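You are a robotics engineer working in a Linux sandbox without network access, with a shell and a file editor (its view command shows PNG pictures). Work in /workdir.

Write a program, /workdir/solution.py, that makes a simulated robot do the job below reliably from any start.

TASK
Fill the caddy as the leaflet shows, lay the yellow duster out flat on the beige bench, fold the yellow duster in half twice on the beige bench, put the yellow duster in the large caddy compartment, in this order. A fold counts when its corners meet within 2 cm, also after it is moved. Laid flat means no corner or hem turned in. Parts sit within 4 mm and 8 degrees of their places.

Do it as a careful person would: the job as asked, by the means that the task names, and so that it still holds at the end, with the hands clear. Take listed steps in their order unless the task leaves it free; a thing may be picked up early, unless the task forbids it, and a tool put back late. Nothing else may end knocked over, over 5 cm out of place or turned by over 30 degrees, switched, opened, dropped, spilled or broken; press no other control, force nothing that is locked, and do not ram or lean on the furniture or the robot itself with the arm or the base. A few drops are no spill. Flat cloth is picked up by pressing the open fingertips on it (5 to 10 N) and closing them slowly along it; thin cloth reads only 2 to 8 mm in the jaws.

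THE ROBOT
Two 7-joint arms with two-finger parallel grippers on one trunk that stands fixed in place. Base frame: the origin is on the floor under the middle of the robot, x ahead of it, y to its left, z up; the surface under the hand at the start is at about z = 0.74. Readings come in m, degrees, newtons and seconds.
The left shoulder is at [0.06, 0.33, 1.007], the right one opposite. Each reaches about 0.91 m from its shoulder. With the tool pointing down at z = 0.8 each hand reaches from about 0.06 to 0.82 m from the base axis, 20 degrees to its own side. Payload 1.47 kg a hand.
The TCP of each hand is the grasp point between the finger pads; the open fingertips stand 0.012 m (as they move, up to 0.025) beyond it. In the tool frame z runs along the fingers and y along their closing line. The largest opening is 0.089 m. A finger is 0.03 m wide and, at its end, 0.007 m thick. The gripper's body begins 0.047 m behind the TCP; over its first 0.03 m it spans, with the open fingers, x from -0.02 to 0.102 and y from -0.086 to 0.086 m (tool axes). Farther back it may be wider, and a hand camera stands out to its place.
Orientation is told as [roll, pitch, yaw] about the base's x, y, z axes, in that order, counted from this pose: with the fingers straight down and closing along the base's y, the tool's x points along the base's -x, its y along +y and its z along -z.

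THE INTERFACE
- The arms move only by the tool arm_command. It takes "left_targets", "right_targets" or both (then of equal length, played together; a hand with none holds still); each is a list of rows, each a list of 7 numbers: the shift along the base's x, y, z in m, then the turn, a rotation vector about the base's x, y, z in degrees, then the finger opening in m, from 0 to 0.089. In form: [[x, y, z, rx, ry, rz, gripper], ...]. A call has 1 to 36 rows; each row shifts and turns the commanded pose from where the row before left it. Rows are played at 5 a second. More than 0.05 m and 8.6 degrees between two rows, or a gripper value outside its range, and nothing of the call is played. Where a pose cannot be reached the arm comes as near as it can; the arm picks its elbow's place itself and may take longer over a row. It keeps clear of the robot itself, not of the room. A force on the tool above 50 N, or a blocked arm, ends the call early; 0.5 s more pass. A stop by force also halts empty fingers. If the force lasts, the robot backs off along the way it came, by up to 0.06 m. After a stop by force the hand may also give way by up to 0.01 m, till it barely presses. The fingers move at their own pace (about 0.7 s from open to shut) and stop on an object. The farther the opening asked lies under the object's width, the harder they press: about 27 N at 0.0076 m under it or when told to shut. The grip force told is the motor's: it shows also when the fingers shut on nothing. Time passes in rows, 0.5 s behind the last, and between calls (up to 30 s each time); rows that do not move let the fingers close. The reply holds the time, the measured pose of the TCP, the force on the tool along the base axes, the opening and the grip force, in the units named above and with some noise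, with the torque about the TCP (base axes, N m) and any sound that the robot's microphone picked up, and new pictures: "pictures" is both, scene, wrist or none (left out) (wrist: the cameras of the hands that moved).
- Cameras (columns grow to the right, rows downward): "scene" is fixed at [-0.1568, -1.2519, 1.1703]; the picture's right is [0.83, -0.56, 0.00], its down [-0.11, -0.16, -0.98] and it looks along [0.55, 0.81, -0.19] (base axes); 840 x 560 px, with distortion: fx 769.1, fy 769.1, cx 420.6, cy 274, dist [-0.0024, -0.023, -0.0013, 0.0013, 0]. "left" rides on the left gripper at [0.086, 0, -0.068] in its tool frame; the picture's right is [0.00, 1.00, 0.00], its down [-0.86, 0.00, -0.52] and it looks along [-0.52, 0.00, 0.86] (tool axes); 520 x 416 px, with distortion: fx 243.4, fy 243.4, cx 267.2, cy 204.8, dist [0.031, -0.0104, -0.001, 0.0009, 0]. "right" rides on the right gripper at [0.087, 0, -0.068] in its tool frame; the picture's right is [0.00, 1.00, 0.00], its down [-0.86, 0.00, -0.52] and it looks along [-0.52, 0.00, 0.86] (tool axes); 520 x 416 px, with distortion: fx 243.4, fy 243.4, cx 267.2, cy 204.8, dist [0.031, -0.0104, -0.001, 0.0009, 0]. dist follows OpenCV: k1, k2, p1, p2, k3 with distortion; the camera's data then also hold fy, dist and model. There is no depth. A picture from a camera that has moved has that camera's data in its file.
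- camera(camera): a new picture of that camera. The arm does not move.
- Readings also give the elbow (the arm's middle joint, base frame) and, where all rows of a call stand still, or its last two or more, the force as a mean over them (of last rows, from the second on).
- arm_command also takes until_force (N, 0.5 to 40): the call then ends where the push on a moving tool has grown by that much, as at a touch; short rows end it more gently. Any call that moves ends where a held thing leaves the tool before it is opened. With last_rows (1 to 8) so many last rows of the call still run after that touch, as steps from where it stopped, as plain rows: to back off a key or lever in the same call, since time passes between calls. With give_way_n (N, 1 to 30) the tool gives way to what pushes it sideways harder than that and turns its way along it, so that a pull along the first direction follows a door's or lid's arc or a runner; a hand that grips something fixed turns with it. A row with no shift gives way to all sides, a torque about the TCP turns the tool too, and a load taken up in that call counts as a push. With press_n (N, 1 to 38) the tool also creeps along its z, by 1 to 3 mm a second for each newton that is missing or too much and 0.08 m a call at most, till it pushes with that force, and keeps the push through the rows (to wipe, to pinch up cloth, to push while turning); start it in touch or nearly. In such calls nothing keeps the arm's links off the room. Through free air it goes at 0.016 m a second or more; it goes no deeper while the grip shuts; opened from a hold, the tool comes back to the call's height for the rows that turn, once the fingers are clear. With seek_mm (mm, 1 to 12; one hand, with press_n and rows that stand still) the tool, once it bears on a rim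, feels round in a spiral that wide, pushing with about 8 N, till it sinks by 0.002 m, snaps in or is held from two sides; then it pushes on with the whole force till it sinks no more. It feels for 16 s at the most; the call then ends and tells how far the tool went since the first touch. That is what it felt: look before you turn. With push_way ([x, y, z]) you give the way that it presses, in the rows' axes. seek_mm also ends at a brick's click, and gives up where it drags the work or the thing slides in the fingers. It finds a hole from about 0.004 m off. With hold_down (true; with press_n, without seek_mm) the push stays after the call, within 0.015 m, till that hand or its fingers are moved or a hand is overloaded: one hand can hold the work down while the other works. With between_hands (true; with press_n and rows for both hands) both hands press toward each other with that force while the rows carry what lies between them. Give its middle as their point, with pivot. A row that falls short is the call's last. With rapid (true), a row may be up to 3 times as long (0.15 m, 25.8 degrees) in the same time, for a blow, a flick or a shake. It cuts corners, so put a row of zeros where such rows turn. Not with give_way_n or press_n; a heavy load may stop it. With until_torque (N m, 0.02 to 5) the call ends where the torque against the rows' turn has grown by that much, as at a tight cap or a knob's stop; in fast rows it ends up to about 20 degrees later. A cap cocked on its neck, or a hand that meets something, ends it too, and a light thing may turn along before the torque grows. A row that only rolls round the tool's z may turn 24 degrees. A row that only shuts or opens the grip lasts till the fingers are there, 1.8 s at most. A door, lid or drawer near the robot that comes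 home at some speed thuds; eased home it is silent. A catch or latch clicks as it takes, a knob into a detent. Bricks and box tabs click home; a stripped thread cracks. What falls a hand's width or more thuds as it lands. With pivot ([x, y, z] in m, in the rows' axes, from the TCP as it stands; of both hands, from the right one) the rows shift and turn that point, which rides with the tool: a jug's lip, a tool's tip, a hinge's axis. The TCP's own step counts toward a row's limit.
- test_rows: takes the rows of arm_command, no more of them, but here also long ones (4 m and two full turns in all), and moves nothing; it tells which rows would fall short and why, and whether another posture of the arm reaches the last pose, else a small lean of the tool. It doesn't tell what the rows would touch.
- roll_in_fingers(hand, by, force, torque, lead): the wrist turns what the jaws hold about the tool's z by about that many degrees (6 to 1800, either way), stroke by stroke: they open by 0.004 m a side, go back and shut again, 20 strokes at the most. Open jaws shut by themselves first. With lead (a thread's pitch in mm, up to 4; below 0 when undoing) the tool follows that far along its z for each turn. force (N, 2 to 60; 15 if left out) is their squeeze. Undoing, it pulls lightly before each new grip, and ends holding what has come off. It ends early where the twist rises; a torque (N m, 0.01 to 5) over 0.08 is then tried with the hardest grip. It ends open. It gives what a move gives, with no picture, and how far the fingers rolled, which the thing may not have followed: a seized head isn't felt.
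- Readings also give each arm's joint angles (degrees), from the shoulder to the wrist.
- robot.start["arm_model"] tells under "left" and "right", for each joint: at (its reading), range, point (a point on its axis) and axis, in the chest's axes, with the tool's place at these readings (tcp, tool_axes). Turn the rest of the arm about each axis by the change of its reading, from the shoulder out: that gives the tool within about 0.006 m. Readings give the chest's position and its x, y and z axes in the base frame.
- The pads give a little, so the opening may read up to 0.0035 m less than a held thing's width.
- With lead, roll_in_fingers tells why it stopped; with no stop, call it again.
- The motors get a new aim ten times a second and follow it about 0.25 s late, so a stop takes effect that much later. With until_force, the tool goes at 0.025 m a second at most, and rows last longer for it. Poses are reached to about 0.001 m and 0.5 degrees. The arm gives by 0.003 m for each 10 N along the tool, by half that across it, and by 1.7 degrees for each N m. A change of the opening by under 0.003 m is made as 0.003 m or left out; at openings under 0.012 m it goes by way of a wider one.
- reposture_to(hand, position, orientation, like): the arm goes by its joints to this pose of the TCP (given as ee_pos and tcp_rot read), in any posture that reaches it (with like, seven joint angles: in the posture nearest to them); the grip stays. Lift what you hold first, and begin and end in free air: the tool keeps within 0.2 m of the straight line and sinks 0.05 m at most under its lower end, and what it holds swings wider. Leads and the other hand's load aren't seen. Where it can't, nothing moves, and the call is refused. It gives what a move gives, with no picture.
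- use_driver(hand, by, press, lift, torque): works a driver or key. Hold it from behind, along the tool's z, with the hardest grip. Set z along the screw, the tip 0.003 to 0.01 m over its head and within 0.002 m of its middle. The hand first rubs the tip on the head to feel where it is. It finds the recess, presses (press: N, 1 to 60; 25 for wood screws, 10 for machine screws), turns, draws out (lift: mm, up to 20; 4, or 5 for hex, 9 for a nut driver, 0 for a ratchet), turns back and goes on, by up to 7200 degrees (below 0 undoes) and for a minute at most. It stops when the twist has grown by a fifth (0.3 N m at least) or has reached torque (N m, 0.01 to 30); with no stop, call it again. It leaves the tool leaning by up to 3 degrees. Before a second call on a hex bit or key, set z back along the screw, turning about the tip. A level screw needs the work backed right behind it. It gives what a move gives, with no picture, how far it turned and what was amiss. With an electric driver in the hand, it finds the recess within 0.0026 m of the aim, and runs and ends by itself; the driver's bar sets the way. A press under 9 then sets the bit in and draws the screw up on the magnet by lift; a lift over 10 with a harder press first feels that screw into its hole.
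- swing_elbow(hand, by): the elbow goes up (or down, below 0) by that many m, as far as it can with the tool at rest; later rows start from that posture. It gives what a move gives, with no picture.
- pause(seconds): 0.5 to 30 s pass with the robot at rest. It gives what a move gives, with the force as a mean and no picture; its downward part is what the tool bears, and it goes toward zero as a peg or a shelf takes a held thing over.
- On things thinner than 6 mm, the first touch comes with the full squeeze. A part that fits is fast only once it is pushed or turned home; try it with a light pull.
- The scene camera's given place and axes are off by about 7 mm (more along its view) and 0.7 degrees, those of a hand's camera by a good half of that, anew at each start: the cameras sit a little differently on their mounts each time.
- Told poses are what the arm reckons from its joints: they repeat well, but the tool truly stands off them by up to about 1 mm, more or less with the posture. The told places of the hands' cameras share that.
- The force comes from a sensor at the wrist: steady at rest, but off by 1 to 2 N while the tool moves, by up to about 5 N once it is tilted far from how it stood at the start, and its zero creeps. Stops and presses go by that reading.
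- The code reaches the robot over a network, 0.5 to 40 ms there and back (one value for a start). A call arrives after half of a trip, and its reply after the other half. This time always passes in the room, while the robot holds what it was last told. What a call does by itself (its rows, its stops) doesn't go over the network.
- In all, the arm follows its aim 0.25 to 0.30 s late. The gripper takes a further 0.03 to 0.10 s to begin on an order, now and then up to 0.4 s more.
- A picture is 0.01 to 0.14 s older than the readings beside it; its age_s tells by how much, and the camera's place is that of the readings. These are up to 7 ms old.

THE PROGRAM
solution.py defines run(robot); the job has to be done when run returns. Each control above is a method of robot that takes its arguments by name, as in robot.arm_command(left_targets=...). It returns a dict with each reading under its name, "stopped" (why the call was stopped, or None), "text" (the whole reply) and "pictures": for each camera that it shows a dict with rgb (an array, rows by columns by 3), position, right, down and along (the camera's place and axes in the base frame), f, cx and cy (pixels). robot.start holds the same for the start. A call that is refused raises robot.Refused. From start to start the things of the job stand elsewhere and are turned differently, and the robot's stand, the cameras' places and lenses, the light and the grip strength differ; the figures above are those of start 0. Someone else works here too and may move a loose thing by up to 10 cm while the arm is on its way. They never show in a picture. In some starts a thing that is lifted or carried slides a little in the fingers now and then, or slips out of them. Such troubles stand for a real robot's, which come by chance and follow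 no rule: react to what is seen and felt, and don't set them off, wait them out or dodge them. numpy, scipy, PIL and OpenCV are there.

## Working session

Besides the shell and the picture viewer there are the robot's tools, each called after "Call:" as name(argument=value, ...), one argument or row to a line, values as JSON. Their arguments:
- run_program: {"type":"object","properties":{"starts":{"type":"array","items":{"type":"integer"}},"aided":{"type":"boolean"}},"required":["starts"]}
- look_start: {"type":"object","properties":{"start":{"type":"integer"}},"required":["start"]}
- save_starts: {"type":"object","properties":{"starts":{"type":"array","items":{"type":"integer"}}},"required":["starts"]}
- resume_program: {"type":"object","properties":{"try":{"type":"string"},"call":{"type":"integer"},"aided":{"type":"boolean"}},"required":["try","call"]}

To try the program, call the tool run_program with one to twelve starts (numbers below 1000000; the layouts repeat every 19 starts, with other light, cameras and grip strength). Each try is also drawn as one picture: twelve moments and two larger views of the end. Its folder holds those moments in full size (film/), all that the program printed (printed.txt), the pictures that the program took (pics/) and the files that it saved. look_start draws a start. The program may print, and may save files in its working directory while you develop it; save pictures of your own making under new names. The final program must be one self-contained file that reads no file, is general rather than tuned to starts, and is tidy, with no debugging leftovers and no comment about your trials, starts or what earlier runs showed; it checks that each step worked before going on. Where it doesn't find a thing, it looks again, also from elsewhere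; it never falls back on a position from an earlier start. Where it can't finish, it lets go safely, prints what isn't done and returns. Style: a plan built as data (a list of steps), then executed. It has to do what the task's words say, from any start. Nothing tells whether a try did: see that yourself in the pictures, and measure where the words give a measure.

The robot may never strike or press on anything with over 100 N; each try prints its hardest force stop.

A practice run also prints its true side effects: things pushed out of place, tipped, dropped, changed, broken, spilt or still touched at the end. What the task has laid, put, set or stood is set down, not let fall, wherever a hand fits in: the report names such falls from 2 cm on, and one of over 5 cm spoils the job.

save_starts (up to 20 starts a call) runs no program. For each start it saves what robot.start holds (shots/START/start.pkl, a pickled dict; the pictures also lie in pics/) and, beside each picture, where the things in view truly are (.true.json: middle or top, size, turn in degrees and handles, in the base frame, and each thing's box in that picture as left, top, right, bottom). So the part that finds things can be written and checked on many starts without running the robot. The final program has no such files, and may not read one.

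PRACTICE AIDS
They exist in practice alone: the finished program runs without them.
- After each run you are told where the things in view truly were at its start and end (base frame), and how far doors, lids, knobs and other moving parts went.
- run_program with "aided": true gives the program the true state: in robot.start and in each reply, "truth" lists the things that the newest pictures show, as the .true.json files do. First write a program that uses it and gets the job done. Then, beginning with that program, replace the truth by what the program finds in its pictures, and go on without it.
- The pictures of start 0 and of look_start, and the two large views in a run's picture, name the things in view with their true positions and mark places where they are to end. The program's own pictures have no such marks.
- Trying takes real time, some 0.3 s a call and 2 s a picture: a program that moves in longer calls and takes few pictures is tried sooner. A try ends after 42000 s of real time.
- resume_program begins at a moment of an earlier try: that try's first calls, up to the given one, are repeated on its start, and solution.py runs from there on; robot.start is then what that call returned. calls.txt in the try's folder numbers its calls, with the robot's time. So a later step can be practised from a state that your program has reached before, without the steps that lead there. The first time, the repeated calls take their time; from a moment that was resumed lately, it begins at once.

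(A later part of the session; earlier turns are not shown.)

```bash
cd /workdir && ls && wc -l src/*.py && cat src/00_head.py src/10_hands.py
```

```text
dev
pics
runs
shots
solution.py
src
src_ctx5
src_ctx6
src_ctx7
start0
tools
viz
  157 src/00_head.py
  222 src/10_hands.py
   97 src/20_view.py
  193 src/30_things.py
   96 src/40_grips.py
  137 src/50_scene.py
  152 src/60_caddy.py
  176 src/70_sheet.py
  451 src/80_duster.py
   46 src/90_plan.py
 1727 total
"""Fill a cleaning caddy, then spread, fold and stow a duster, with two arms and their hand cameras."""
import copy
import math
from dataclasses import dataclass, replace
from functools import partial
from itertools import permutations, product
from typing import Callable

import cv2
import numpy as np
from scipy import ndimage
from scipy.optimize import least_squares
from scipy.spatial import cKDTree
from scipy.spatial.transform import Rotation

LEFT, RIGHT = HANDS = ("left", "right")
SHOULDER = {LEFT: np.array([0.06, 0.33, 1.007]), RIGHT: np.array([0.06, -0.33, 1.007])}
TOOL_DOWN = np.diag([-1.0, 1.0, -1.0])
CAMERA_IN_TOOL = np.array([0.086, 0.0, -0.068])
CAMERA_TILT = 31.0
OPEN = 0.089
UP = np.array([0.0, 0.0, 1.0])

BENCH = 0.74
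CADDY_HALF = np.array([0.103, 0.153])
CADDY_FLOOR = BENCH + 0.003
CADDY_RIM = BENCH + 0.05
CLEAR = BENCH + 0.21


class Trouble(Exception):
    """A step could not be done."""


# ---------------------------------------------------------------- geometry

def vec(*values):
    return np.array(values, float)


def at(point, z):
    return vec(point[0], point[1], z)


def heading(degrees):
    return vec(math.cos(math.radians(degrees)), math.sin(math.radians(degrees)), 0.0)


def bearing(vector):
    return math.degrees(math.atan2(vector[1], vector[0]))


def level(vector):
    """The horizontal unit vector along the given one."""
    return at(vector, 0.0) / max(math.hypot(vector[0], vector[1]), 1e-9)


def left_of(vector):
    return vec(-vector[1], vector[0], 0.0)


def norm(vector):
    return float(np.linalg.norm(vector))


def wrap(degrees, period=360.0):
    return (degrees + period / 2) % period - period / 2


def turn(vector):
    return Rotation.from_rotvec(vector, degrees=True).as_matrix()


def tool(yaw, pitch=0.0, roll=0.0):
    """The tool's axes; the camera is on the side opposite to the yaw's heading."""
    return Rotation.from_euler("xyz", [roll, pitch, yaw], degrees=True).as_matrix() @ TOOL_DOWN


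def leaning(yaw, lean):
    return turn(at(lean, 0.0)) @ tool(yaw)


def yaw_and_lean(axes):
    back = -axes[:, 2]
    lean = level(np.cross(UP, back)) * math.degrees(math.atan2(math.hypot(back[0], back[1]), back[2]))
    return bearing(-(turn(-lean) @ axes)[:, 0]), lean


def tip_length(opening):
    """How far the fingertips stand beyond the TCP."""
    return math.sqrt(0.055 ** 2 - (opening / 2 - 0.009) ** 2) - 0.030


def box(xs, ys, zs):
    return np.array([(x, y, z) for x in xs for y in ys for z in zs], float)


def rings(*profile, count=24):
    """Points on circles about the z axis, each given by its radius and its height over the bench."""
    return np.array([heading(angle) * radius + UP * (BENCH + height)
                     for radius, height in profile for angle in np.arange(count) * 360 / count])


def gripper_blocks(opening):
    """Blocks in the tool's frame that hold the pads, fingers, knuckles and links, the body, wrist and camera."""
    pad, finger, knuckle = opening / 2 + vec(0.007, 0.012, 0.032)
    link, tip = opening * 0.4 + 0.051, tip_length(opening)
    return np.array([[(-0.016, 0.016), (-pad, pad), (-0.02, tip)],
                     [(-0.016, 0.016), (-finger, finger), (-0.02, tip - 0.009)],
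                     [(-0.016, 0.016), (-knuckle, knuckle), (-0.035, -0.01)],
                     [(-0.016, 0.016), (-link, link), (-0.1, -0.03)],
                     [(-0.03, 0.03), (-0.054, 0.054), (-0.1, -0.045)],
                     [(-0.053, 0.04), (-0.05, 0.05), (-0.2, -0.085)],
                     [(0.03, 0.108), (-0.013, 0.013), (-0.125, -0.058)]])


def finger_parts(opening):
    """The corners, in the tool's frame, of what the hand's camera sees of both fingers."""
    parts = []
    for (xs, (_, outer), zs), inner in zip(gripper_blocks(opening), vec(0.5, 0.5, 0.5, 0.25) * opening):
        parts += [box(xs, (side * inner, side * outer), zs) for side in (-1, 1)]
    return parts


def gripper_gaps(place, axes, opening, points):
    """Each point's distance from the gripper."""
    blocks, local = gripper_blocks(opening), ((points - place) @ axes)[:, None]
    beyond = np.maximum(blocks[:, :, 0] - local, local - blocks[:, :, 1])
    return (np.linalg.norm(np.maximum(beyond, 0), axis=2) + np.minimum(beyond.max(2), 0)).min(1)


@dataclass
class Pose:
    """A place and a turn on the bench, or so much above it."""
    x: float
    y: float
    yaw: float
    lift: float = 0.0

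    @property
    def centre(self):
        return vec(self.x, self.y, self.lift)

    def world(self, points):
        return np.asarray(points, float) @ turn(UP * self.yaw).T + self.centre

    def local(self, points):
        return (np.asarray(points, float) - self.centre) @ turn(UP * self.yaw)

    def then(self, inner):
        """The pose on the bench of something given in this one's frame."""
        return Pose(*self.world(inner.centre)[:2], self.yaw + inner.yaw, self.lift + inner.lift)

    def sees(self, other):
        """The other pose in this one's frame."""
        x, y, lift = self.local(other.centre)
        return Pose(x, y, wrap(other.yaw - self.yaw), lift)

# ---------------------------------------------------------------- moving

class Arm:
    """The joints of one arm, to choose postures with the elbow upright and to foresee reach."""

    def __init__(self, hand, model, chest):
        self.hand = hand
        self.side = 1 if hand == LEFT else -1
        self.rest = np.array(model["at"], float)
        self.points = np.array([*model["point"], model["tcp"]], float) + chest
        self.spins = np.array(model["axis"], float)
        self.axes = np.array(model["tool_axes"], float).T

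    def outward(self, place):
        return bearing(place - SHOULDER[self.hand])

    def forward(self, joints):
        """The joints' places and the TCP, the joints' axes, and the tool's axes."""
        points, spins, axes = self.points.copy(), self.spins.copy(), np.eye(3)
        for k, own in enumerate(turn(self.spins * (joints - self.rest)[:, None])):
            spins[k] = axes @ self.spins[k]
            axes = axes @ own
            points[k + 1] = points[k] + axes @ (self.points[k + 1] - self.points[k])
        return points, spins, axes @ self.axes

    def solve(self, place, axes):
        """Joint angles for the pose, well within the joints' ends, or None."""
        out = self.outward(place - 0.25 * axes[:, 2])
        wrist = (yaw_and_lean(axes)[0] - out) % 360 - 180
        joints, free = vec(-self.side * out, 10, 0, 105, 0, 65, self.side * wrist), [0, 1, 3, 4, 5, 6]
        for _ in range(25):
            points, spins, now = self.forward(joints)
            error = np.concatenate([place - points[7], 0.3 * Rotation.from_matrix(axes @ now.T).as_rotvec()])
            if norm(error) < 1e-4:
                fine = joints[3] > 42 and joints[3] < 170 and joints[5] > 12 and abs(joints[6]) < 165
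                return joints if fine and abs(joints[4]) < 90 else None
            slopes = np.hstack([np.cross(spins, points[7] - points[:7]), 0.3 * spins])[free].T
            change = np.degrees(np.linalg.solve(slopes.T @ slopes + 2e-5 * np.eye(6), slopes.T @ error))
            joints[free] += change * min(1.0, 25 / np.abs(change).max())
        return None

    def leftmost(self, joints):
        """How far the housings of the elbow and the wrist stand out along y."""
        points, spins, _ = self.forward(joints)
        return max(points[k, 1] + length * spins[k, 1] + radius * math.sqrt(max(1 - spins[k, 1] ** 2, 0))
                   for k, length, radius in ((3, 0.13, 0.045), (5, 0.088, 0.035)))


@dataclass
class Aim:
    """A waypoint of one hand; what is left out stays as it is."""
    place: np.ndarray = None
    axes: np.ndarray = None
    opening: float = None


class Hands:
    """Both arms: their latest readings, their moves and their cameras."""

    def __init__(self, robot):
        self.robot = robot
        self.reading = robot.start
        self.arm = {hand: Arm(hand, robot.start["arm_model"][hand], robot.start["chest position"]) for hand in HANDS}
        self.aim = {hand: Aim(self.place(hand), self.axes(hand), OPEN) for hand in HANDS}
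        self.mount = {hand: np.zeros(6) for hand in HANDS}
        self.wall = SHOULDER[LEFT][1] + 0.2

    def place(self, hand):
        return np.array(self.reading[hand + "_ee_pos"], float)

    def axes(self, hand):
        roll, pitch, yaw = self.reading[hand + "_tcp_rot"]
        return tool(yaw, pitch, roll)

    def force(self, hand):
        return np.array(self.reading.get(hand + "_mean force", self.reading[hand + "_wrist_force"]), float)

    def width(self, hand):
        return self.reading[hand + "_grip_width"]

    def squeeze(self, hand):
        return self.reading[hand + "_grip_force"]

    def joints(self, hand):
        return np.array(self.reading[hand + "_joint angles"], float)

    def plan(self, paths, step, spin):
        """Rows along the waypoints. The wrist turns the way that keeps the camera from facing its shoulder."""
        rows, state = {hand: [] for hand in paths}, {}
        for hand in paths:
            yaw, lean = yaw_and_lean(self.aim[hand].axes)
            wound = self.arm[hand].outward(self.place(hand)) + 180 + self.arm[hand].side * self.joints(hand)[6]
            state[hand] = (self.aim[hand].place, wound + wrap(yaw - wound), lean, self.aim[hand].opening)
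        for aims in zip(*paths.values()):
            before, count = dict(state), 1
            for hand, aim in zip(paths, aims):
                place, yaw, lean, opening = state[hand]
                place = place if aim.place is None else aim.place
                if aim.axes is not None:
                    (yaw, lean), out = yaw_and_lean(aim.axes), self.arm[hand].outward(place)
                    yaw = out + (yaw - out) % 360
                state[hand] = (place, yaw, lean, opening if aim.opening is None else aim.opening)
                angle = math.hypot(yaw - before[hand][1], norm(lean - before[hand][2]))
                count = max(count, math.ceil(max(norm(place - before[hand][0]) / step, angle / spin) - 1e-6))
            for hand in paths:
                (start, yaw0, lean0, _), (place, yaw, lean, opening) = before[hand], state[hand]
                stages = [leaning(yaw0 + (yaw - yaw0) * k, lean0 + (lean - lean0) * k)
                          for k in np.linspace(0, 1, count + 1)]
                for last, following in zip(stages, stages[1:]):
                    twist = Rotation.from_matrix(following @ last.T).as_rotvec(degrees=True)
                    rows[hand].append([float(value) for value in (*(place - start) / count, *twist, opening)])
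        return rows

    def note_aim(self, hand, place, axes, opening):
        """Keeps track of the commanded pose, from which rows count; the readings take out its drift."""
        shift, twist = self.place(hand) - place, Rotation.from_matrix(self.axes(hand) @ axes.T).as_rotvec(degrees=True)
        trust = 1.0 if norm(shift) > 0.002 or norm(twist) > 1.0 else 0.3
        self.aim[hand] = Aim(place + trust * shift, turn(trust * twist) @ axes, opening)

    def play(self, rows, **options):
        """Plays the rows; tells whether all of them were played."""
        for first in range(0, len(next(iter(rows.values()))), 36):
            parts = {hand: its_rows[first:first + 36] for hand, its_rows in rows.items()}
            self.reading = self.robot.arm_command(**{hand + "_targets": parts[hand] for hand in parts}, **options)
            for hand, part in parts.items():
                passed = [(self.aim[hand].place, self.aim[hand].axes)]
                for row in np.repeat(part, 10, 0) / 10:
                    passed.append((passed[-1][0] + row[:3], turn(row[3:6]) @ passed[-1][1]))
                if self.reading["stopped"]:
                    passed.sort(key=lambda pose: -norm(pose[0] - self.place(hand)))
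                self.note_aim(hand, *passed[-1], part[-1][6])
            if self.reading["stopped"] or "out of reach" in self.reading["text"]:
                return False
        return True

    def move(self, paths, step=0.04, spin=8.0, **options):
        return self.play(self.plan(paths, step, spin), **options)

    def go(self, hand, *aims, **options):
        return self.move({hand: aims}, **options)

    def shift(self, hand, offset, **options):
        return self.go(hand, Aim(self.aim[hand].place + offset), **options)

    def wait(self, hands, rows=2):
        return self.move({hand: [Aim()] * rows for hand in hands})

    def grip(self, hands, opening, rows=3):
        return self.move({hand: [Aim(opening=opening)] * rows for hand in hands})

    def wall_gap(self, hand, joints, opening):
        points, _, axes = self.arm[hand].forward(joints)
        corners = np.concatenate([box(*block) for block in gripper_blocks(opening)]) @ axes.T + points[7]
        return self.wall - max(self.arm[hand].leftmost(joints), corners[:, 1].max())

    def posture(self, hand, place, axes, opening=OPEN):
        """Joint angles for the pose that keep the arm off the side wall, or None."""
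        joints = self.arm[hand].solve(place, axes)
        return joints if joints is not None and self.wall_gap(hand, joints, opening) > 0 else None

    def route(self, hand, start, goal, opening):
        """The postures to pass between two; near the side wall the arm first swings away from it."""
        for swing in range(0, 50, 5):
            legs = [joints + vec(swing, 0, 0, 0, 0, 0, 0) for joints in (start, goal)]
            if all(self.wall_gap(hand, between, opening) > 0 for between in np.linspace(*legs, 14)[1:-1]):
                break
        return [start, *legs, goal] if swing else [start, goal]

    def travel(self, hand, place, axes):
        """A long way through free air, by the joints; tells whether nothing stopped it."""
        goal = self.arm[hand].solve(place, axes)
        if goal is None:
            raise Trouble(f"the {hand} hand cannot reach {np.round(place, 2)}")
        for joints in self.route(hand, self.joints(hand), goal, self.aim[hand].opening)[1:]:
            points, _, its_axes = self.arm[hand].forward(joints)
            angles = Rotation.from_matrix(its_axes @ TOOL_DOWN).as_euler("xyz", degrees=True)
            try:
                self.reading = self.robot.reposture_to(hand=hand, position=points[7].tolist(),
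                                                       orientation=angles.tolist(), like=joints.tolist())
                self.note_aim(hand, points[7], its_axes, self.aim[hand].opening)
            except self.robot.Refused:
                self.go(hand, Aim(points[7], its_axes))
            if self.reading["stopped"]:
                return False
        return True

    def rise(self, hand, z=CLEAR):
        """Goes up to the height; where the arm is too short for that, it draws in on the way."""
        place, path = self.aim[hand].place, []
        for height in np.arange(z, place[2] + 0.004, -0.03)[::-1]:
            for _ in range(3):
                if self.arm[hand].solve(at(place, height), self.axes(hand)) is None and norm(place[:2]) > 0.6:
                    place = place + 0.01 * level(SHOULDER[hand] - place)
            path.append(Aim(at(place, height)))
        return not path or self.go(hand, *path)

    def park(self, hand):
        self.rise(hand)
        self.travel(hand, SHOULDER[hand] + vec(0.33, -0.2 * (hand == RIGHT), 0.05), tool(180.0))

    def look(self, hand):
        fingers = [part @ self.axes(hand).T + self.place(hand) for part in finger_parts(self.width(hand))]
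        return View(self.robot.camera(camera=hand)["pictures"][hand], self.mount[hand], fingers)

    def look_from(self, hand, place, axes):
        """A picture taken at rest with the tool at that pose."""
        self.rise(hand)
        self.travel(hand, place, axes)
        self.wait([hand], 1)
        return self.look(hand)

    def look_at(self, hand, target, yaw, slant, distance):
        """A picture of the target along about that heading and that far from straight down; None if out of reach."""
        for change, less in product((0, 15, -15, 30, -30), (0, 8)):
            sight = heading(yaw + change) * math.sin(math.radians(slant - less)) - UP * math.cos(math.radians(slant - less))
            axes = tool(yaw + change, max(CAMERA_TILT - 8 - slant, 0))
            place = target - distance * sight - axes @ CAMERA_IN_TOOL
            place = place - sight * max(CLEAR - place[2], 0) / -sight[2]
            if self.posture(hand, place, axes) is not None:
                return self.look_from(hand, place, axes)
        return None
```

```bash
cd /workdir && cat src/20_view.py src/30_things.py
```

```text
# ---------------------------------------------------------------- pictures

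class View:
    """A hand camera's picture; `mount` corrects the camera's told place (3 in m) and axes (3 in degrees)."""

    def __init__(self, picture, mount, fingers):
        self.picture = picture
        self.mount = mount
        self.rgb = np.asarray(picture["rgb"], np.float32)
        self.focal = vec(picture["f"], picture.get("fy", picture["f"]))
        self.middle = vec(picture["cx"], picture["cy"])
        self.dist = np.asarray(picture.get("dist", np.zeros(5)), float)
        self.size = vec(self.rgb.shape[1], self.rgb.shape[0])
        self.smooth = cv2.GaussianBlur(self.rgb, (0, 0), 0.8)
        self.light = self.smooth.mean(2)
        self.fingers = fingers
        self.blank([])

    def frame(self, mount=None):
        mount = self.mount if mount is None else mount
        axes = np.column_stack([self.picture[key] for key in ("right", "down", "along")])
        return self.picture["position"] + axes @ mount[:3], axes @ turn(mount[3:])

    @property
    def eye(self):
        return self.frame()[0]

    def project(self, points, mount=None):
        eye, axes = self.frame(mount)
        seen = (np.asarray(points) - eye) @ axes
        depth = np.maximum(seen[..., 2], 1e-3)
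        x, y = np.clip(seen[..., 0] / depth, -2, 2), np.clip(seen[..., 1] / depth, -2, 2)
        k1, k2, p1, p2, k3 = self.dist
        r2 = np.minimum(x * x + y * y, 3.0)
        gain = 1 + r2 * (k1 + r2 * (k2 + r2 * k3))
        bent = np.stack([x * gain + 2 * p1 * x * y + p2 * (r2 + 2 * x * x),
                         y * gain + 2 * p2 * x * y + p1 * (r2 + 2 * y * y)], -1)
        return bent * self.focal + self.middle

    def rays(self, pixels):
        matrix = np.array([[self.focal[0], 0, self.middle[0]], [0, self.focal[1], self.middle[1]], [0, 0, 1]])
        flat = cv2.undistortPoints(np.asarray(pixels, float).reshape(-1, 1, 2), matrix, self.dist)[:, 0]
        return np.column_stack([flat, np.ones(len(flat))]) @ self.frame()[1].T

    def on_level(self, pixels, z):
        rays, eye = self.rays(pixels), self.eye
        return eye + rays * ((z - eye[2]) / np.minimum(rays[:, 2], -1e-3))[:, None]

    def silhouette(self, bodies, margin):
        """The pixels that the bodies, each given by its points, cover or come near."""
        image = np.zeros(self.light.shape, np.uint8)
        for points in bodies:
            hull = cv2.convexHull(np.rint(self.project(points)).astype(np.int32))
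            cv2.fillConvexPoly(image, hull, 1)
            cv2.polylines(image, [hull], True, 1, 2 * margin)
        return image > 0

    def blank(self, bodies):
        """Marks the gripper and the bodies as hiding what lies behind them."""
        self.clear = ~(self.silhouette(self.fingers, 7) | self.silhouette(bodies, 3))
        self.clear[int(0.89 * self.size[1]):] = False
        return self

    def without(self, bodies):
        return copy.copy(self).blank(bodies)

    def shows(self, pixels):
        """Which pixels lie in the picture, off the gripper and off what is blanked out."""
        return np.all((pixels >= 1) & (pixels <= self.size - 2), -1) & (self.sample(self.clear, pixels) > 0.5)

    def share(self, colour):
        """For each pixel, from 0 to 1, how surely it has the colour."""
        return np.clip((self.smooth @ colour / (self.light + 12) - 0.1) / 0.14, 0, 1)

    def sample(self, image, pixels):
        flat = np.asarray(pixels, np.float32).reshape(-1, 2)
        padded = np.concatenate([flat, np.zeros((-len(flat) % 1000, 2), np.float32)]).reshape(-1, 1000, 2)
        values = cv2.remap(np.asarray(image, np.float32), padded, None, cv2.INTER_LINEAR)
        return values.reshape(-1, *image.shape[2:])[:len(flat)].reshape(*pixels.shape[:-1], *image.shape[2:])


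def grid(centre, half, step, z):
    """Points on a level, indexed by x, then y."""
    xs = centre[0] + np.arange(-round(half[0] / step), round(half[0] / step) + 1) * step
    ys = centre[1] + np.arange(-round(half[1] / step), round(half[1] / step) + 1) * step
    x, y = np.meshgrid(xs, ys, indexing="ij")
    return np.stack([x, y, np.full_like(x, z)], -1)


def peak(profiles):
    """Where each row of values is highest, between the samples, and how high."""
    rows = np.arange(len(profiles))
    best = np.clip(np.argmax(profiles, 1), 1, profiles.shape[1] - 2)
    low, top, high = (profiles[rows, best + k] for k in (-1, 0, 1))
    return best + np.clip((low - high) / np.minimum(2 * (low + high - 2 * top), -1e-6), -1, 1), top


# ---------------------------------------------------------------- rigid things

TEAL, PINK, BLUE = vec(-1, 0.8, 0.2), vec(0.5, -1, 0.5), vec(-0.2, -0.8, 1)
BRIGHT = vec(0.5, 0.0, 0.5)
DIVIDER_TOP = CADDY_FLOOR + 0.044


@dataclass(eq=False)
class Shape:
    """How a thing looks and what room it takes, in its own frame: x to its back, z as on the bench."""
    colour: np.ndarray
    outline: np.ndarray
    body: np.ndarray
    top: float
    round: bool = False


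def shell(half_x, half_y, top):
    """Points on the walls of an upright box."""
    xs, ys = (np.linspace(-half, half, int(half / 0.005) + 2) for half in (half_x, half_y))
    zs = np.arange(top, BENCH, -0.015)
    return np.concatenate([box(xs, ys[[0, -1]], zs), box(xs[[0, -1]], ys, zs)])


def divider(length):
    return Shape(BRIGHT, box((-0.0015, 0.0015), (-length / 2, length / 2), [DIVIDER_TOP]),
                 shell(0.0015, length / 2, DIVIDER_TOP), DIVIDER_TOP)


def bottle(colour, outline, *profile):
    heights = np.arange(profile[-1][1], 0, -0.008)
    radii = np.interp(heights, *np.transpose(profile)[::-1])
    return Shape(colour, outline, rings(*zip(radii, heights), count=16), BENCH + profile[-1][1], round=True)


CADDY = Shape(TEAL, box(*np.outer(CADDY_HALF, (-1, 1)), (BENCH, CADDY_RIM)), shell(*CADDY_HALF, CADDY_RIM), CADDY_RIM)
LONG_DIVIDER, SHORT_DIVIDER = divider(0.199), divider(0.097)
SPONGE = Shape(PINK, box((-0.015, 0.008), (-0.042, 0.042), [BENCH + 0.06]), shell(0.015, 0.042, BENCH + 0.06),
               BENCH + 0.06)
CREAM = bottle(PINK, rings((0.014, 0.113), (0.014, 0.133)),
               (0.028, 0.083), (0.014, 0.113), (0.014, 0.134), (0.004, 0.142))
SPRAY = bottle(BLUE, rings((0.023, 0.087), (0.023, 0.098), (0.013, 0.115)),
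               (0.023, 0.098), (0.0135, 0.115), (0.0135, 0.134), (0.008, 0.136), (0.008, 0.152))
RACK_PLACES = (Pose(-0.0175, 0, 0), Pose(0.0175, -0.066, 0), Pose(0.0175, 0.066, 0))
RACK_BODY, RACK_FROM_EDGE = grid((0, 0), (0.035, 0.125), 0.005, BENCH + 0.014)[::2, ::2].reshape(-1, 3), 0.1315


def level_map(views, image_of, points):
    """The mean over the views of an image's values at the points, and how many views show each point."""
    total, count = np.zeros(points.shape[:-1]), np.zeros(points.shape[:-1])
    for view in views:
        pixels = view.project(points)
        shown = view.shows(pixels)
        total += shown * view.sample(image_of(view), pixels)
        count += shown
    return total / np.maximum(count, 1), count


def best_match(evidence, points, inside, reach, halo, yaws):
    """The pose at which a pattern covers most evidence and its halo least, with a score of up to 1."""
    step = points[1, 0, 0] - points[0, 0, 0]
    spots, best = grid((0, 0), (reach + halo,) * 2, step, 0.0), (-1.0, None)
    for yaw in yaws:
        local = Pose(0, 0, yaw).local(spots)
        pattern = inside(local[..., 0], local[..., 1])
        around = ~pattern & (ndimage.distance_transform_edt(~pattern) * step <= halo)
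        kernel = pattern / pattern.sum() - 0.7 * around / around.sum()
        score = cv2.filter2D(evidence.astype(np.float32), -1, kernel, borderType=cv2.BORDER_CONSTANT)
        index = np.unravel_index(np.argmax(score), score.shape)
        best = max(best, (float(score[index]), Pose(*points[index][:2], yaw)), key=lambda match: match[0])
    return best


def search(shape, views, centre, half):
    """The rough pose of a coloured thing: where the views agree on its colour at the height of its widest part."""
    z, step, inside, reach, yaws = {
        CADDY: (CADDY_RIM, 0.004, lambda x, y: (abs(x) < CADDY_HALF[0]) & (abs(y) < CADDY_HALF[1]), 0.19,
                range(-40, 41, 2)),
        SPONGE: (SPONGE.top, 0.002, lambda x, y: (abs(x + 0.0035) < 0.0115) & (abs(y) < 0.042), 0.046,
                 range(-90, 90, 5)),
        CREAM: (BENCH + 0.13, 0.002, lambda x, y: np.hypot(x, y) < 0.014, 0.016, [0]),
        SPRAY: (BENCH + 0.098, 0.002, lambda x, y: np.hypot(x, y) < 0.023, 0.025, [0]),
    }[shape]
    points = grid(centre, half, step, z)
    mean, count = level_map(views, lambda view: view.share(shape.colour), points)
    evidence = (1.5 * mean ** 2 - 0.5) * np.minimum(count / min(len(views), 2), 1)
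    score, pose = best_match(evidence, points, inside, reach, 0.012, yaws)
    return pose if score > 0.25 else None


def search_rack(views, centre, half):
    """The rough pose of the rack, by the bright top edges of its three dividers."""
    points = grid(centre, half, 0.0015, DIVIDER_TOP)
    mean, _ = level_map(views, lambda view: np.log(view.smooth @ BRIGHT + 10), points)
    ridge = np.clip(mean - np.maximum(np.roll(mean, 3, 0), np.roll(mean, -3, 0)), 0, 0.3) / 0.3

    def inside(x, y):
        return np.any([(abs(x - place.x) < 0.0015) & (abs(y - place.y) < length / 2)
                       for place, length in zip(RACK_PLACES, (0.199, 0.097, 0.097))], 0)

    score, pose = best_match(ridge, points, inside, 0.12, 0.005, np.arange(-6, 6.1, 1.0))
    return pose if score > 0.12 else None


def find_edges(view, shape, pose, reach):
    """Along the shape's outline: its points, the nearest edges of its colour, their normals, and the points tried."""
    seen = pose.world(shape.outline) - view.eye
    hull = shape.outline[cv2.convexHull(np.float32(seen[:, :2] / -seen[:, 2:]), returnPoints=False)[:, 0]]
    points, along = [], []
    for start, end in zip(hull, np.roll(hull, -1, 0)):
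        count = max(round(norm(end - start) / 0.003), 1)
        points += [start + (end - start) * (k + 0.5) / count for k in range(count)]
        along += [(end - start) / norm(end - start)] * count
    points = np.array(points)
    pixels = view.project(pose.world(points))
    tangents = view.project(pose.world(points + np.array(along) * 0.001)) - pixels
    tangents /= np.linalg.norm(tangents, axis=1, keepdims=True) + 1e-9
    normals = tangents[:, ::-1] * (-1, 1)
    offsets = np.arange(-reach - 2.5, reach + 2.6, 0.5)
    strips = (pixels[:, None, None] + normals[:, None, None] * offsets[:, None, None]
              + tangents[:, None, None] * np.arange(-1.0, 1.1)[:, None])
    tried = view.shows(strips).all((1, 2))
    colours = view.sample(view.rgb, strips).mean(2)
    drop = -ndimage.gaussian_filter1d(colours @ shape.colour, 1.5, axis=1, order=1)[:, 5:-5]
    index, height = peak(drop)
    found = tried & (height > 0.017 * (colours.mean((1, 2)) + 20)) & (index > 0.5) & (index < drop.shape[1] - 1.5)
    edges = pixels + normals * (offsets[5] + index / 2)[:, None]
    return points[found], edges[found], normals[found], int(tried.sum())


def fit_outline(shape, views, pose, reach=8, slack=None):
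    """Refines a pose on the edges in the views and tells which share of the outline bears it out.

    With `slack` (m, degrees) the views' camera mount is refined too, by about that much."""
    start = views[0].mount.copy()
    spread = np.repeat(slack, 3) if slack else np.ones(0)
    state = np.concatenate([[pose.x, pose.y, pose.yaw, 0.0], np.zeros(len(spread))])
    guess, unit = state.copy(), np.concatenate([[0.001, 0.001, 0.5, 0.2], spread])

    def misses(values):
        mount = start + values[4:] if slack else start
        trial = Pose(*values[:3], pose.lift)
        return np.concatenate([((view.project(trial.world(points), mount) - edges) * normals).sum(1)
                               + values[3] for view, (points, edges, normals, _) in zip(views, found)])

    def cost(values):
        doubt = np.concatenate([[0.02, 0.02, 0.01 if shape.round else 10.0, 0.3], spread])
        return np.concatenate([misses(values) * weights, (values - guess) / doubt])

    for its_reach in (reach, (reach + 2) / 2, 2, 2):
        found = [find_edges(view, shape, Pose(*state[:3], pose.lift), its_reach) for view in views]
        if sum(len(points) for points, *_ in found) < 8:
            return pose, 0.0
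        for width in (its_reach, its_reach / 2, its_reach / 4):
            weights = 1 / np.sqrt(1 + (misses(state) / width) ** 2)
            state = least_squares(cost, state, x_scale=unit, max_nfev=6).x
        if slack:
            views[0].mount[:] = start + state[4:]
    return Pose(*state[:3], pose.lift), float((np.abs(misses(state)) < 1.2).sum() / sum(tried for *_, tried in found))


def white_side_back(views, pose):
    """The sponge's pose, turned half round if its white layer lies on the other side of the pink."""
    turned = pose.then(Pose(-0.007, 0, 180))
    strip = box((0.0105, 0.0125), np.linspace(-0.035, 0.035, 15), [SPONGE.top])
    return max(pose, turned, key=lambda one: level_map(views, lambda view: view.rgb.min(2), one.world(strip))[0].mean())


def label_yaw(shape, views, pose):
    """The bottle's yaw by the side edges of its label, which is at the front, and how well they show."""
    half, colour = (60, -BLUE + vec(0.5, -0.5, 0)) if shape is SPRAY else (53, PINK)
    steps = np.arange(1.0, 25.0, 1.5)
    angles = np.outer((-1, 1), (half,))[:, None] + np.outer((1, -1), steps)[:, None] * vec(1, -1)[:, None]
    out = -np.stack([np.cos(np.radians(angles)), np.sin(np.radians(angles)), 0 * angles], -1)
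    radius = 0.023 if shape is SPRAY else (abs(out / (0.023, 0.025, 1)) ** 3.2).sum(-1, keepdims=True) ** (-1 / 3.2)
    surface = (out * radius)[..., None, :] + UP * (BENCH + np.linspace(0.052, 0.074, 6))[:, None]
    yaws = np.arange(-180.0, 180.0)
    turns = turn(np.outer(yaws, UP))
    points, normals = (np.einsum("yij,...j->y...i", turns, own) for own in (surface, out))
    points += pose.centre
    scores, weights = np.zeros(360), np.zeros(360)
    for view in views:
        pixels, sight = view.project(points), view.eye - points[..., 0, :]
        distance = np.linalg.norm(sight, axis=-1)
        facing = (sight * normals).sum(-1) / distance
        weight = np.clip(facing - 0.15, 0, 0.4) * view.shows(pixels).all(-1) * np.minimum(0.3 / distance, 1)
        weight = weight.min(2) * np.exp(-steps / 10)
        tint = view.sample(view.smooth @ colour / (view.light + 12), pixels).mean(-1)
        scores += ((tint[:, :, 0] - tint[:, :, 1]) * weight).sum((1, 2))
        weights += weight.sum((1, 2))
    best = int(np.argmax(scores))
    return yaws[best], scores[best]
```

```bash
cd /workdir && cat src/40_grips.py src/50_scene.py
```

```text
# ---------------------------------------------------------------- choosing a grip

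@dataclass(eq=False)
class Part:
    """One part of the kit: its place in the caddy's frame, the jaws' openings, and grips as (offset, depth)."""
    name: str
    shape: Shape
    home: Pose
    width: float
    approach: float
    shut: float
    grips: tuple


LONG = Part("long divider", LONG_DIVIDER, Pose(0, -0.046, 90), 0.003, 0.014, 0.0,
            ((0.0, 0.026), (0.012, 0.026), (0.025, 0.02), (0.04, 0.02), (0.06, 0.026)))
FAR = Part("far short divider", SHORT_DIVIDER, Pose(0.034, -0.101, 0), 0.003, 0.014, 0.0,
           ((0.0, 0.026), (0.012, 0.026), (0.024, 0.026)))
NEAR = replace(FAR, name="near short divider", home=Pose(-0.034, -0.101, 0))
PAD = Part("sponge", SPONGE, Pose(-0.0678, -0.1003, 0, 0.003), 0.03, 0.046, 0.014,
           ((0.0, 0.024), (0.012, 0.024), (0.024, 0.024)))
CLEANER = Part("cream cleaner", CREAM, Pose(0, -0.1003, 0, 0.003), 0.028, 0.05, 0.0, ((0.0, 0.028),))
SPRAYER = Part("glass spray", SPRAY, Pose(0.0678, -0.1003, 0, 0.003), 0.027, 0.05, 0.0, ((0.0, 0.035),))
DIVIDERS, LOOSE = (LONG, FAR, NEAR), (PAD, CLEANER, SPRAYER)


@dataclass
class Grip:
    """The tool's pose in the frame of the part that it holds."""
    point: np.ndarray
    axes: np.ndarray
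    cost: float = 0.0

    def on(self, pose, lift=0.0):
        return pose.world(self.point) + UP * lift, turn(UP * pose.yaw) @ self.axes

    def holding(self, points, place, axes):
        """Where the part's points are with the tool at that pose."""
        return (points - self.point) @ self.axes @ axes.T + place


def grips_of(part):
    """All ways to take a standing part from above."""
    yaws = range(0, 360, 15) if part.shape.round else (90, 270)
    for yaw, pitch, (offset, depth) in product(yaws, (0, 10, -10, 20, -20, 30, -30), part.grips):
        axes = tool(yaw, pitch)
        for y in {offset, -offset}:
            point = vec(0.0, y, part.shape.top - depth + 0.006) - (tip_length(part.width) - 0.006) * axes[:, 2]
            yield Grip(point, axes, abs(pitch) / 10 + offset / 0.02)


def room_for(part, grip, pose, obstacles):
    """The least gap between the obstacles and the gripper on its way down to the grip, less a margin for tall ones."""
    near = obstacles[np.linalg.norm((obstacles - pose.world(grip.point))[:, :2], axis=1) < 0.19]
    margins = 0.004 * (near[:, 2] > SPONGE.top + 0.004)
    return min((gripper_gaps(*grip.on(pose, up), part.approach, near) - margins).min(initial=1.0)
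               for up in (0.0, 0.03, 0.06))


def carrying_lift(hands, part, grip, start, goal, obstacles):
    """The highest lift within reach at which part and gripper pass over all obstacles; or None."""
    tree = cKDTree(obstacles)
    for lift in (0.18, 0.15, 0.12, 0.09):
        ends = [hands.posture(LEFT, *grip.on(pose, lift), part.approach) for pose in (goal, start)]
        if any(joints is None for joints in ends):
            continue
        route = hands.route(LEFT, *ends[::-1], part.width)
        for joints in np.concatenate([np.linspace(*leg, 10) for leg in zip(route, route[1:])]):
            points, _, axes = hands.arm[LEFT].forward(joints)
            if min(tree.query(grip.holding(part.shape.body, points[7], axes))[0].min(),
                   gripper_gaps(points[7], axes, part.width, obstacles).min()) < 0.015:
                return None
        return lift
    return None


def choose_grip(hands, part, start, goals, obstacles):
    """The best grip that takes the part from its start to one of the goals, that goal and the lift; or None."""
    options, tall = [], obstacles[obstacles[:, 2] > CADDY_RIM + 0.005]
    for grip in grips_of(part):
        room = room_for(part, grip, start, tall if part in DIVIDERS else obstacles)
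        for goal in goals if room > 0.001 else []:
            least, cost = min(room, room_for(part, grip, goal, tall)), grip.cost
            for place, axes in (grip.on(start), grip.on(goal)):
                wrist = abs((yaw_and_lean(axes)[0] - hands.arm[LEFT].outward(place)) % 360 - 180)
                cost += wrist / 180 + max(wrist - 140, 0) / 10
            if least > 0.001:
                options.append((cost + max(0.008 - least, 0) / 0.002, grip, goal))
    for _, grip, goal in sorted(options, key=lambda option: option[0]):
        if all(hands.posture(LEFT, *grip.on(pose), part.approach) is not None for pose in (goal, start)):
            lift = carrying_lift(hands, part, grip, start, goal, obstacles)
            if lift:
                return grip, goal, lift
    return None


# ---------------------------------------------------------------- keeping track of the kit

class Scene:
    """Where the caddy, the rack and the parts stand, as last seen by the left hand's camera."""

    def __init__(self, hands):
        self.hands = hands
        self.caddy = self.rack = None
        self.where = {}

    @property
    def edge(self):
        """The x of the bench's near edge."""
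        return self.rack.x - RACK_FROM_EDGE

    def home(self, part):
        return self.caddy.then(part.home)

    def obstacles(self, skip=None):
        heights = np.arange(0, 0.27, 0.015)
        leaflet = self.rack.world([(0.27 + 0.7 * height, y, BENCH + height)
                                   for height in heights for y in np.arange(-0.24, 0.241, 0.015)])
        return np.concatenate([leaflet, self.rack.world(RACK_BODY), self.caddy.world(CADDY.body)]
                              + [pose.world(part.shape.body) for part, pose in self.where.items() if part is not skip])

    def uncovered(self, views, spot=None, skip=None):
        """The views without the loose parts that stand nearer to the camera than the spot."""
        return [view.without([pose.world(part.shape.body) for part, pose in self.where.items()
                              if part in LOOSE and part is not skip and
                              (spot is None or norm((pose.centre - view.eye)[:2]) < norm((spot - view.eye)[:2]))])
                for view in views]

    def find_caddy(self, views, slack=None):
        views = self.uncovered(views)
        pose, support = fit_outline(CADDY, views, self.caddy, 14 if slack else 5, slack) if self.caddy else (None, 0)
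        if support < 0.6:
            pose = search(CADDY, views, (0.6, 0.35), (0.3, 0.45))
            pose, support = fit_outline(CADDY, views, pose, 14, slack) if pose else (None, 0)
        if support < (0.6 if self.caddy else 0.2):
            return False
        before, self.caddy = self.caddy, pose
        for part, its_pose in self.where.items():
            if np.all(abs(before.local(its_pose.centre)[:2]) < CADDY_HALF):
                self.where[part] = pose.then(before.sees(its_pose))
        return True

    def find_rack(self, views):
        self.rack = search_rack(views, (self.caddy.x - 0.16, self.caddy.y), (0.2, 0.3))
        if self.rack:
            self.hands.wall = self.rack.y + 0.28
            self.where.update((part, self.rack.then(place)) for part, place in zip(DIVIDERS, RACK_PLACES))
        return self.rack is not None

    def follow(self, part, views, reach=5):
        """Refines the part's pose if it is seen at about its last known place."""
        if part not in self.where:
            return False
        pose = self.where[part]
        pose, support = fit_outline(part.shape, self.uncovered(views, pose.centre, part), pose, reach)
        if support > 0.4:
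            self.where[part] = pose
        return support > 0.4

    def find(self, part, views):
        """Searches the bench for a loose part."""
        if part is not PAD and PAD in self.where:
            views = [view.without([self.where[PAD].world(SPONGE.body)]) for view in views]
        pose = search(part.shape, views, (self.rack.x + 0.03, self.rack.y - 0.12), (0.2, 0.42))
        if pose is None:
            return False
        pose.lift = part.home.lift * np.all(abs(self.caddy.local(pose.centre)[:2]) < CADDY_HALF)
        pose, support = fit_outline(part.shape, views, pose, 5)
        if support > 0.4:
            self.where[part] = white_side_back(views, pose) if part is PAD else pose
        return support > 0.4

    def look_around(self):
        """Yields pictures of the caddy and the rack from all sides that the arm can get to."""
        for x, y, z, wrist, pitch in ((-0.05, -0.22, 1.1, 80, 10), (-0.22, -0.15, 1.15, 60, 10), (0.03, 0, 1.05, 170, 10),
                                      (-0.18, 0, 1.2, 170, 31), (-0.05, 0.12, 1.08, 250, 10), (-0.22, 0.15, 1.15, 300, 10)):
            eye = at(self.caddy.centre + vec(x, y, 0), z)
            eye[1] = min(eye[1], self.hands.wall - 0.05)
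            axes = tool(self.hands.arm[LEFT].outward(eye) + wrist, pitch)
            if self.hands.posture(LEFT, eye - axes @ CAMERA_IN_TOOL, axes) is not None:
                yield self.hands.look_from(LEFT, eye - axes @ CAMERA_IN_TOOL, axes)

    def survey(self):
        """Finds the caddy, the rack and the parts, and learns from the caddy how the camera sits on the hand."""
        views = []
        for x, y in ((0.46, 0.33), (0.5, 0.1), (0.56, 0.3)):
            views.append(self.hands.look_from(LEFT, vec(x, y, 1.15), tool(180, CAMERA_TILT)))
            if self.find_caddy(views):
                break
        else:
            raise Trouble("the caddy was not found")
        for view in self.look_around():
            views.append(view)
            if len(views) >= 3 and not self.rack:
                self.find_caddy(views, slack=(0.004, 0.4))
                self.find_rack(views)
        self.find_caddy(views, slack=(0.003, 0.3))
        views = [view.blank([]) for view in views]
        if not self.find_rack(views):
            raise Trouble("the rack with the dividers was not found")
        log('MOUNT',self.hands.mount[LEFT].tolist(),self.caddy,self.rack)  #DEV
        for part in LOOSE:
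            if not self.find(part, views):
                self.hunt(part)

    def hunt(self, part):
        """Looks for a part from all sides; the other loose ones are followed on the way."""
        self.hands.rise(LEFT)
        self.hands.grip([LEFT], OPEN)
        views = list(self.look_around())
        self.find_caddy(views)
        seen = {one: self.follow(one, views) or one in LOOSE and self.find(one, views) for one in (*LOOSE, part)}
        if not seen[part]:
            raise Trouble(f"the {part.name} was not found")

    def read_label(self, part):
        """Walks round a bottle until an edge of its label shows well."""
        views, out = [], self.hands.arm[LEFT].outward(self.where[part].centre)
        for wrist in (180, 90, 270, 30, 330, 135, 225):
            view = self.hands.look_at(LEFT, at(self.where[part].centre, BENCH + 0.07), out + wrist, 40, 0.3)
            views += [view] if view else []
            if view and not self.follow(part, [view], 8):
                if self.find(part, [view]):
                    views = [view]
                else:
                    self.hunt(part)
                    views = []
            pose = self.where[part]
            pose.yaw, strength = label_yaw(part.shape, self.uncovered(views, pose.centre, part), pose)
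            if strength > 0.5:
                return
```

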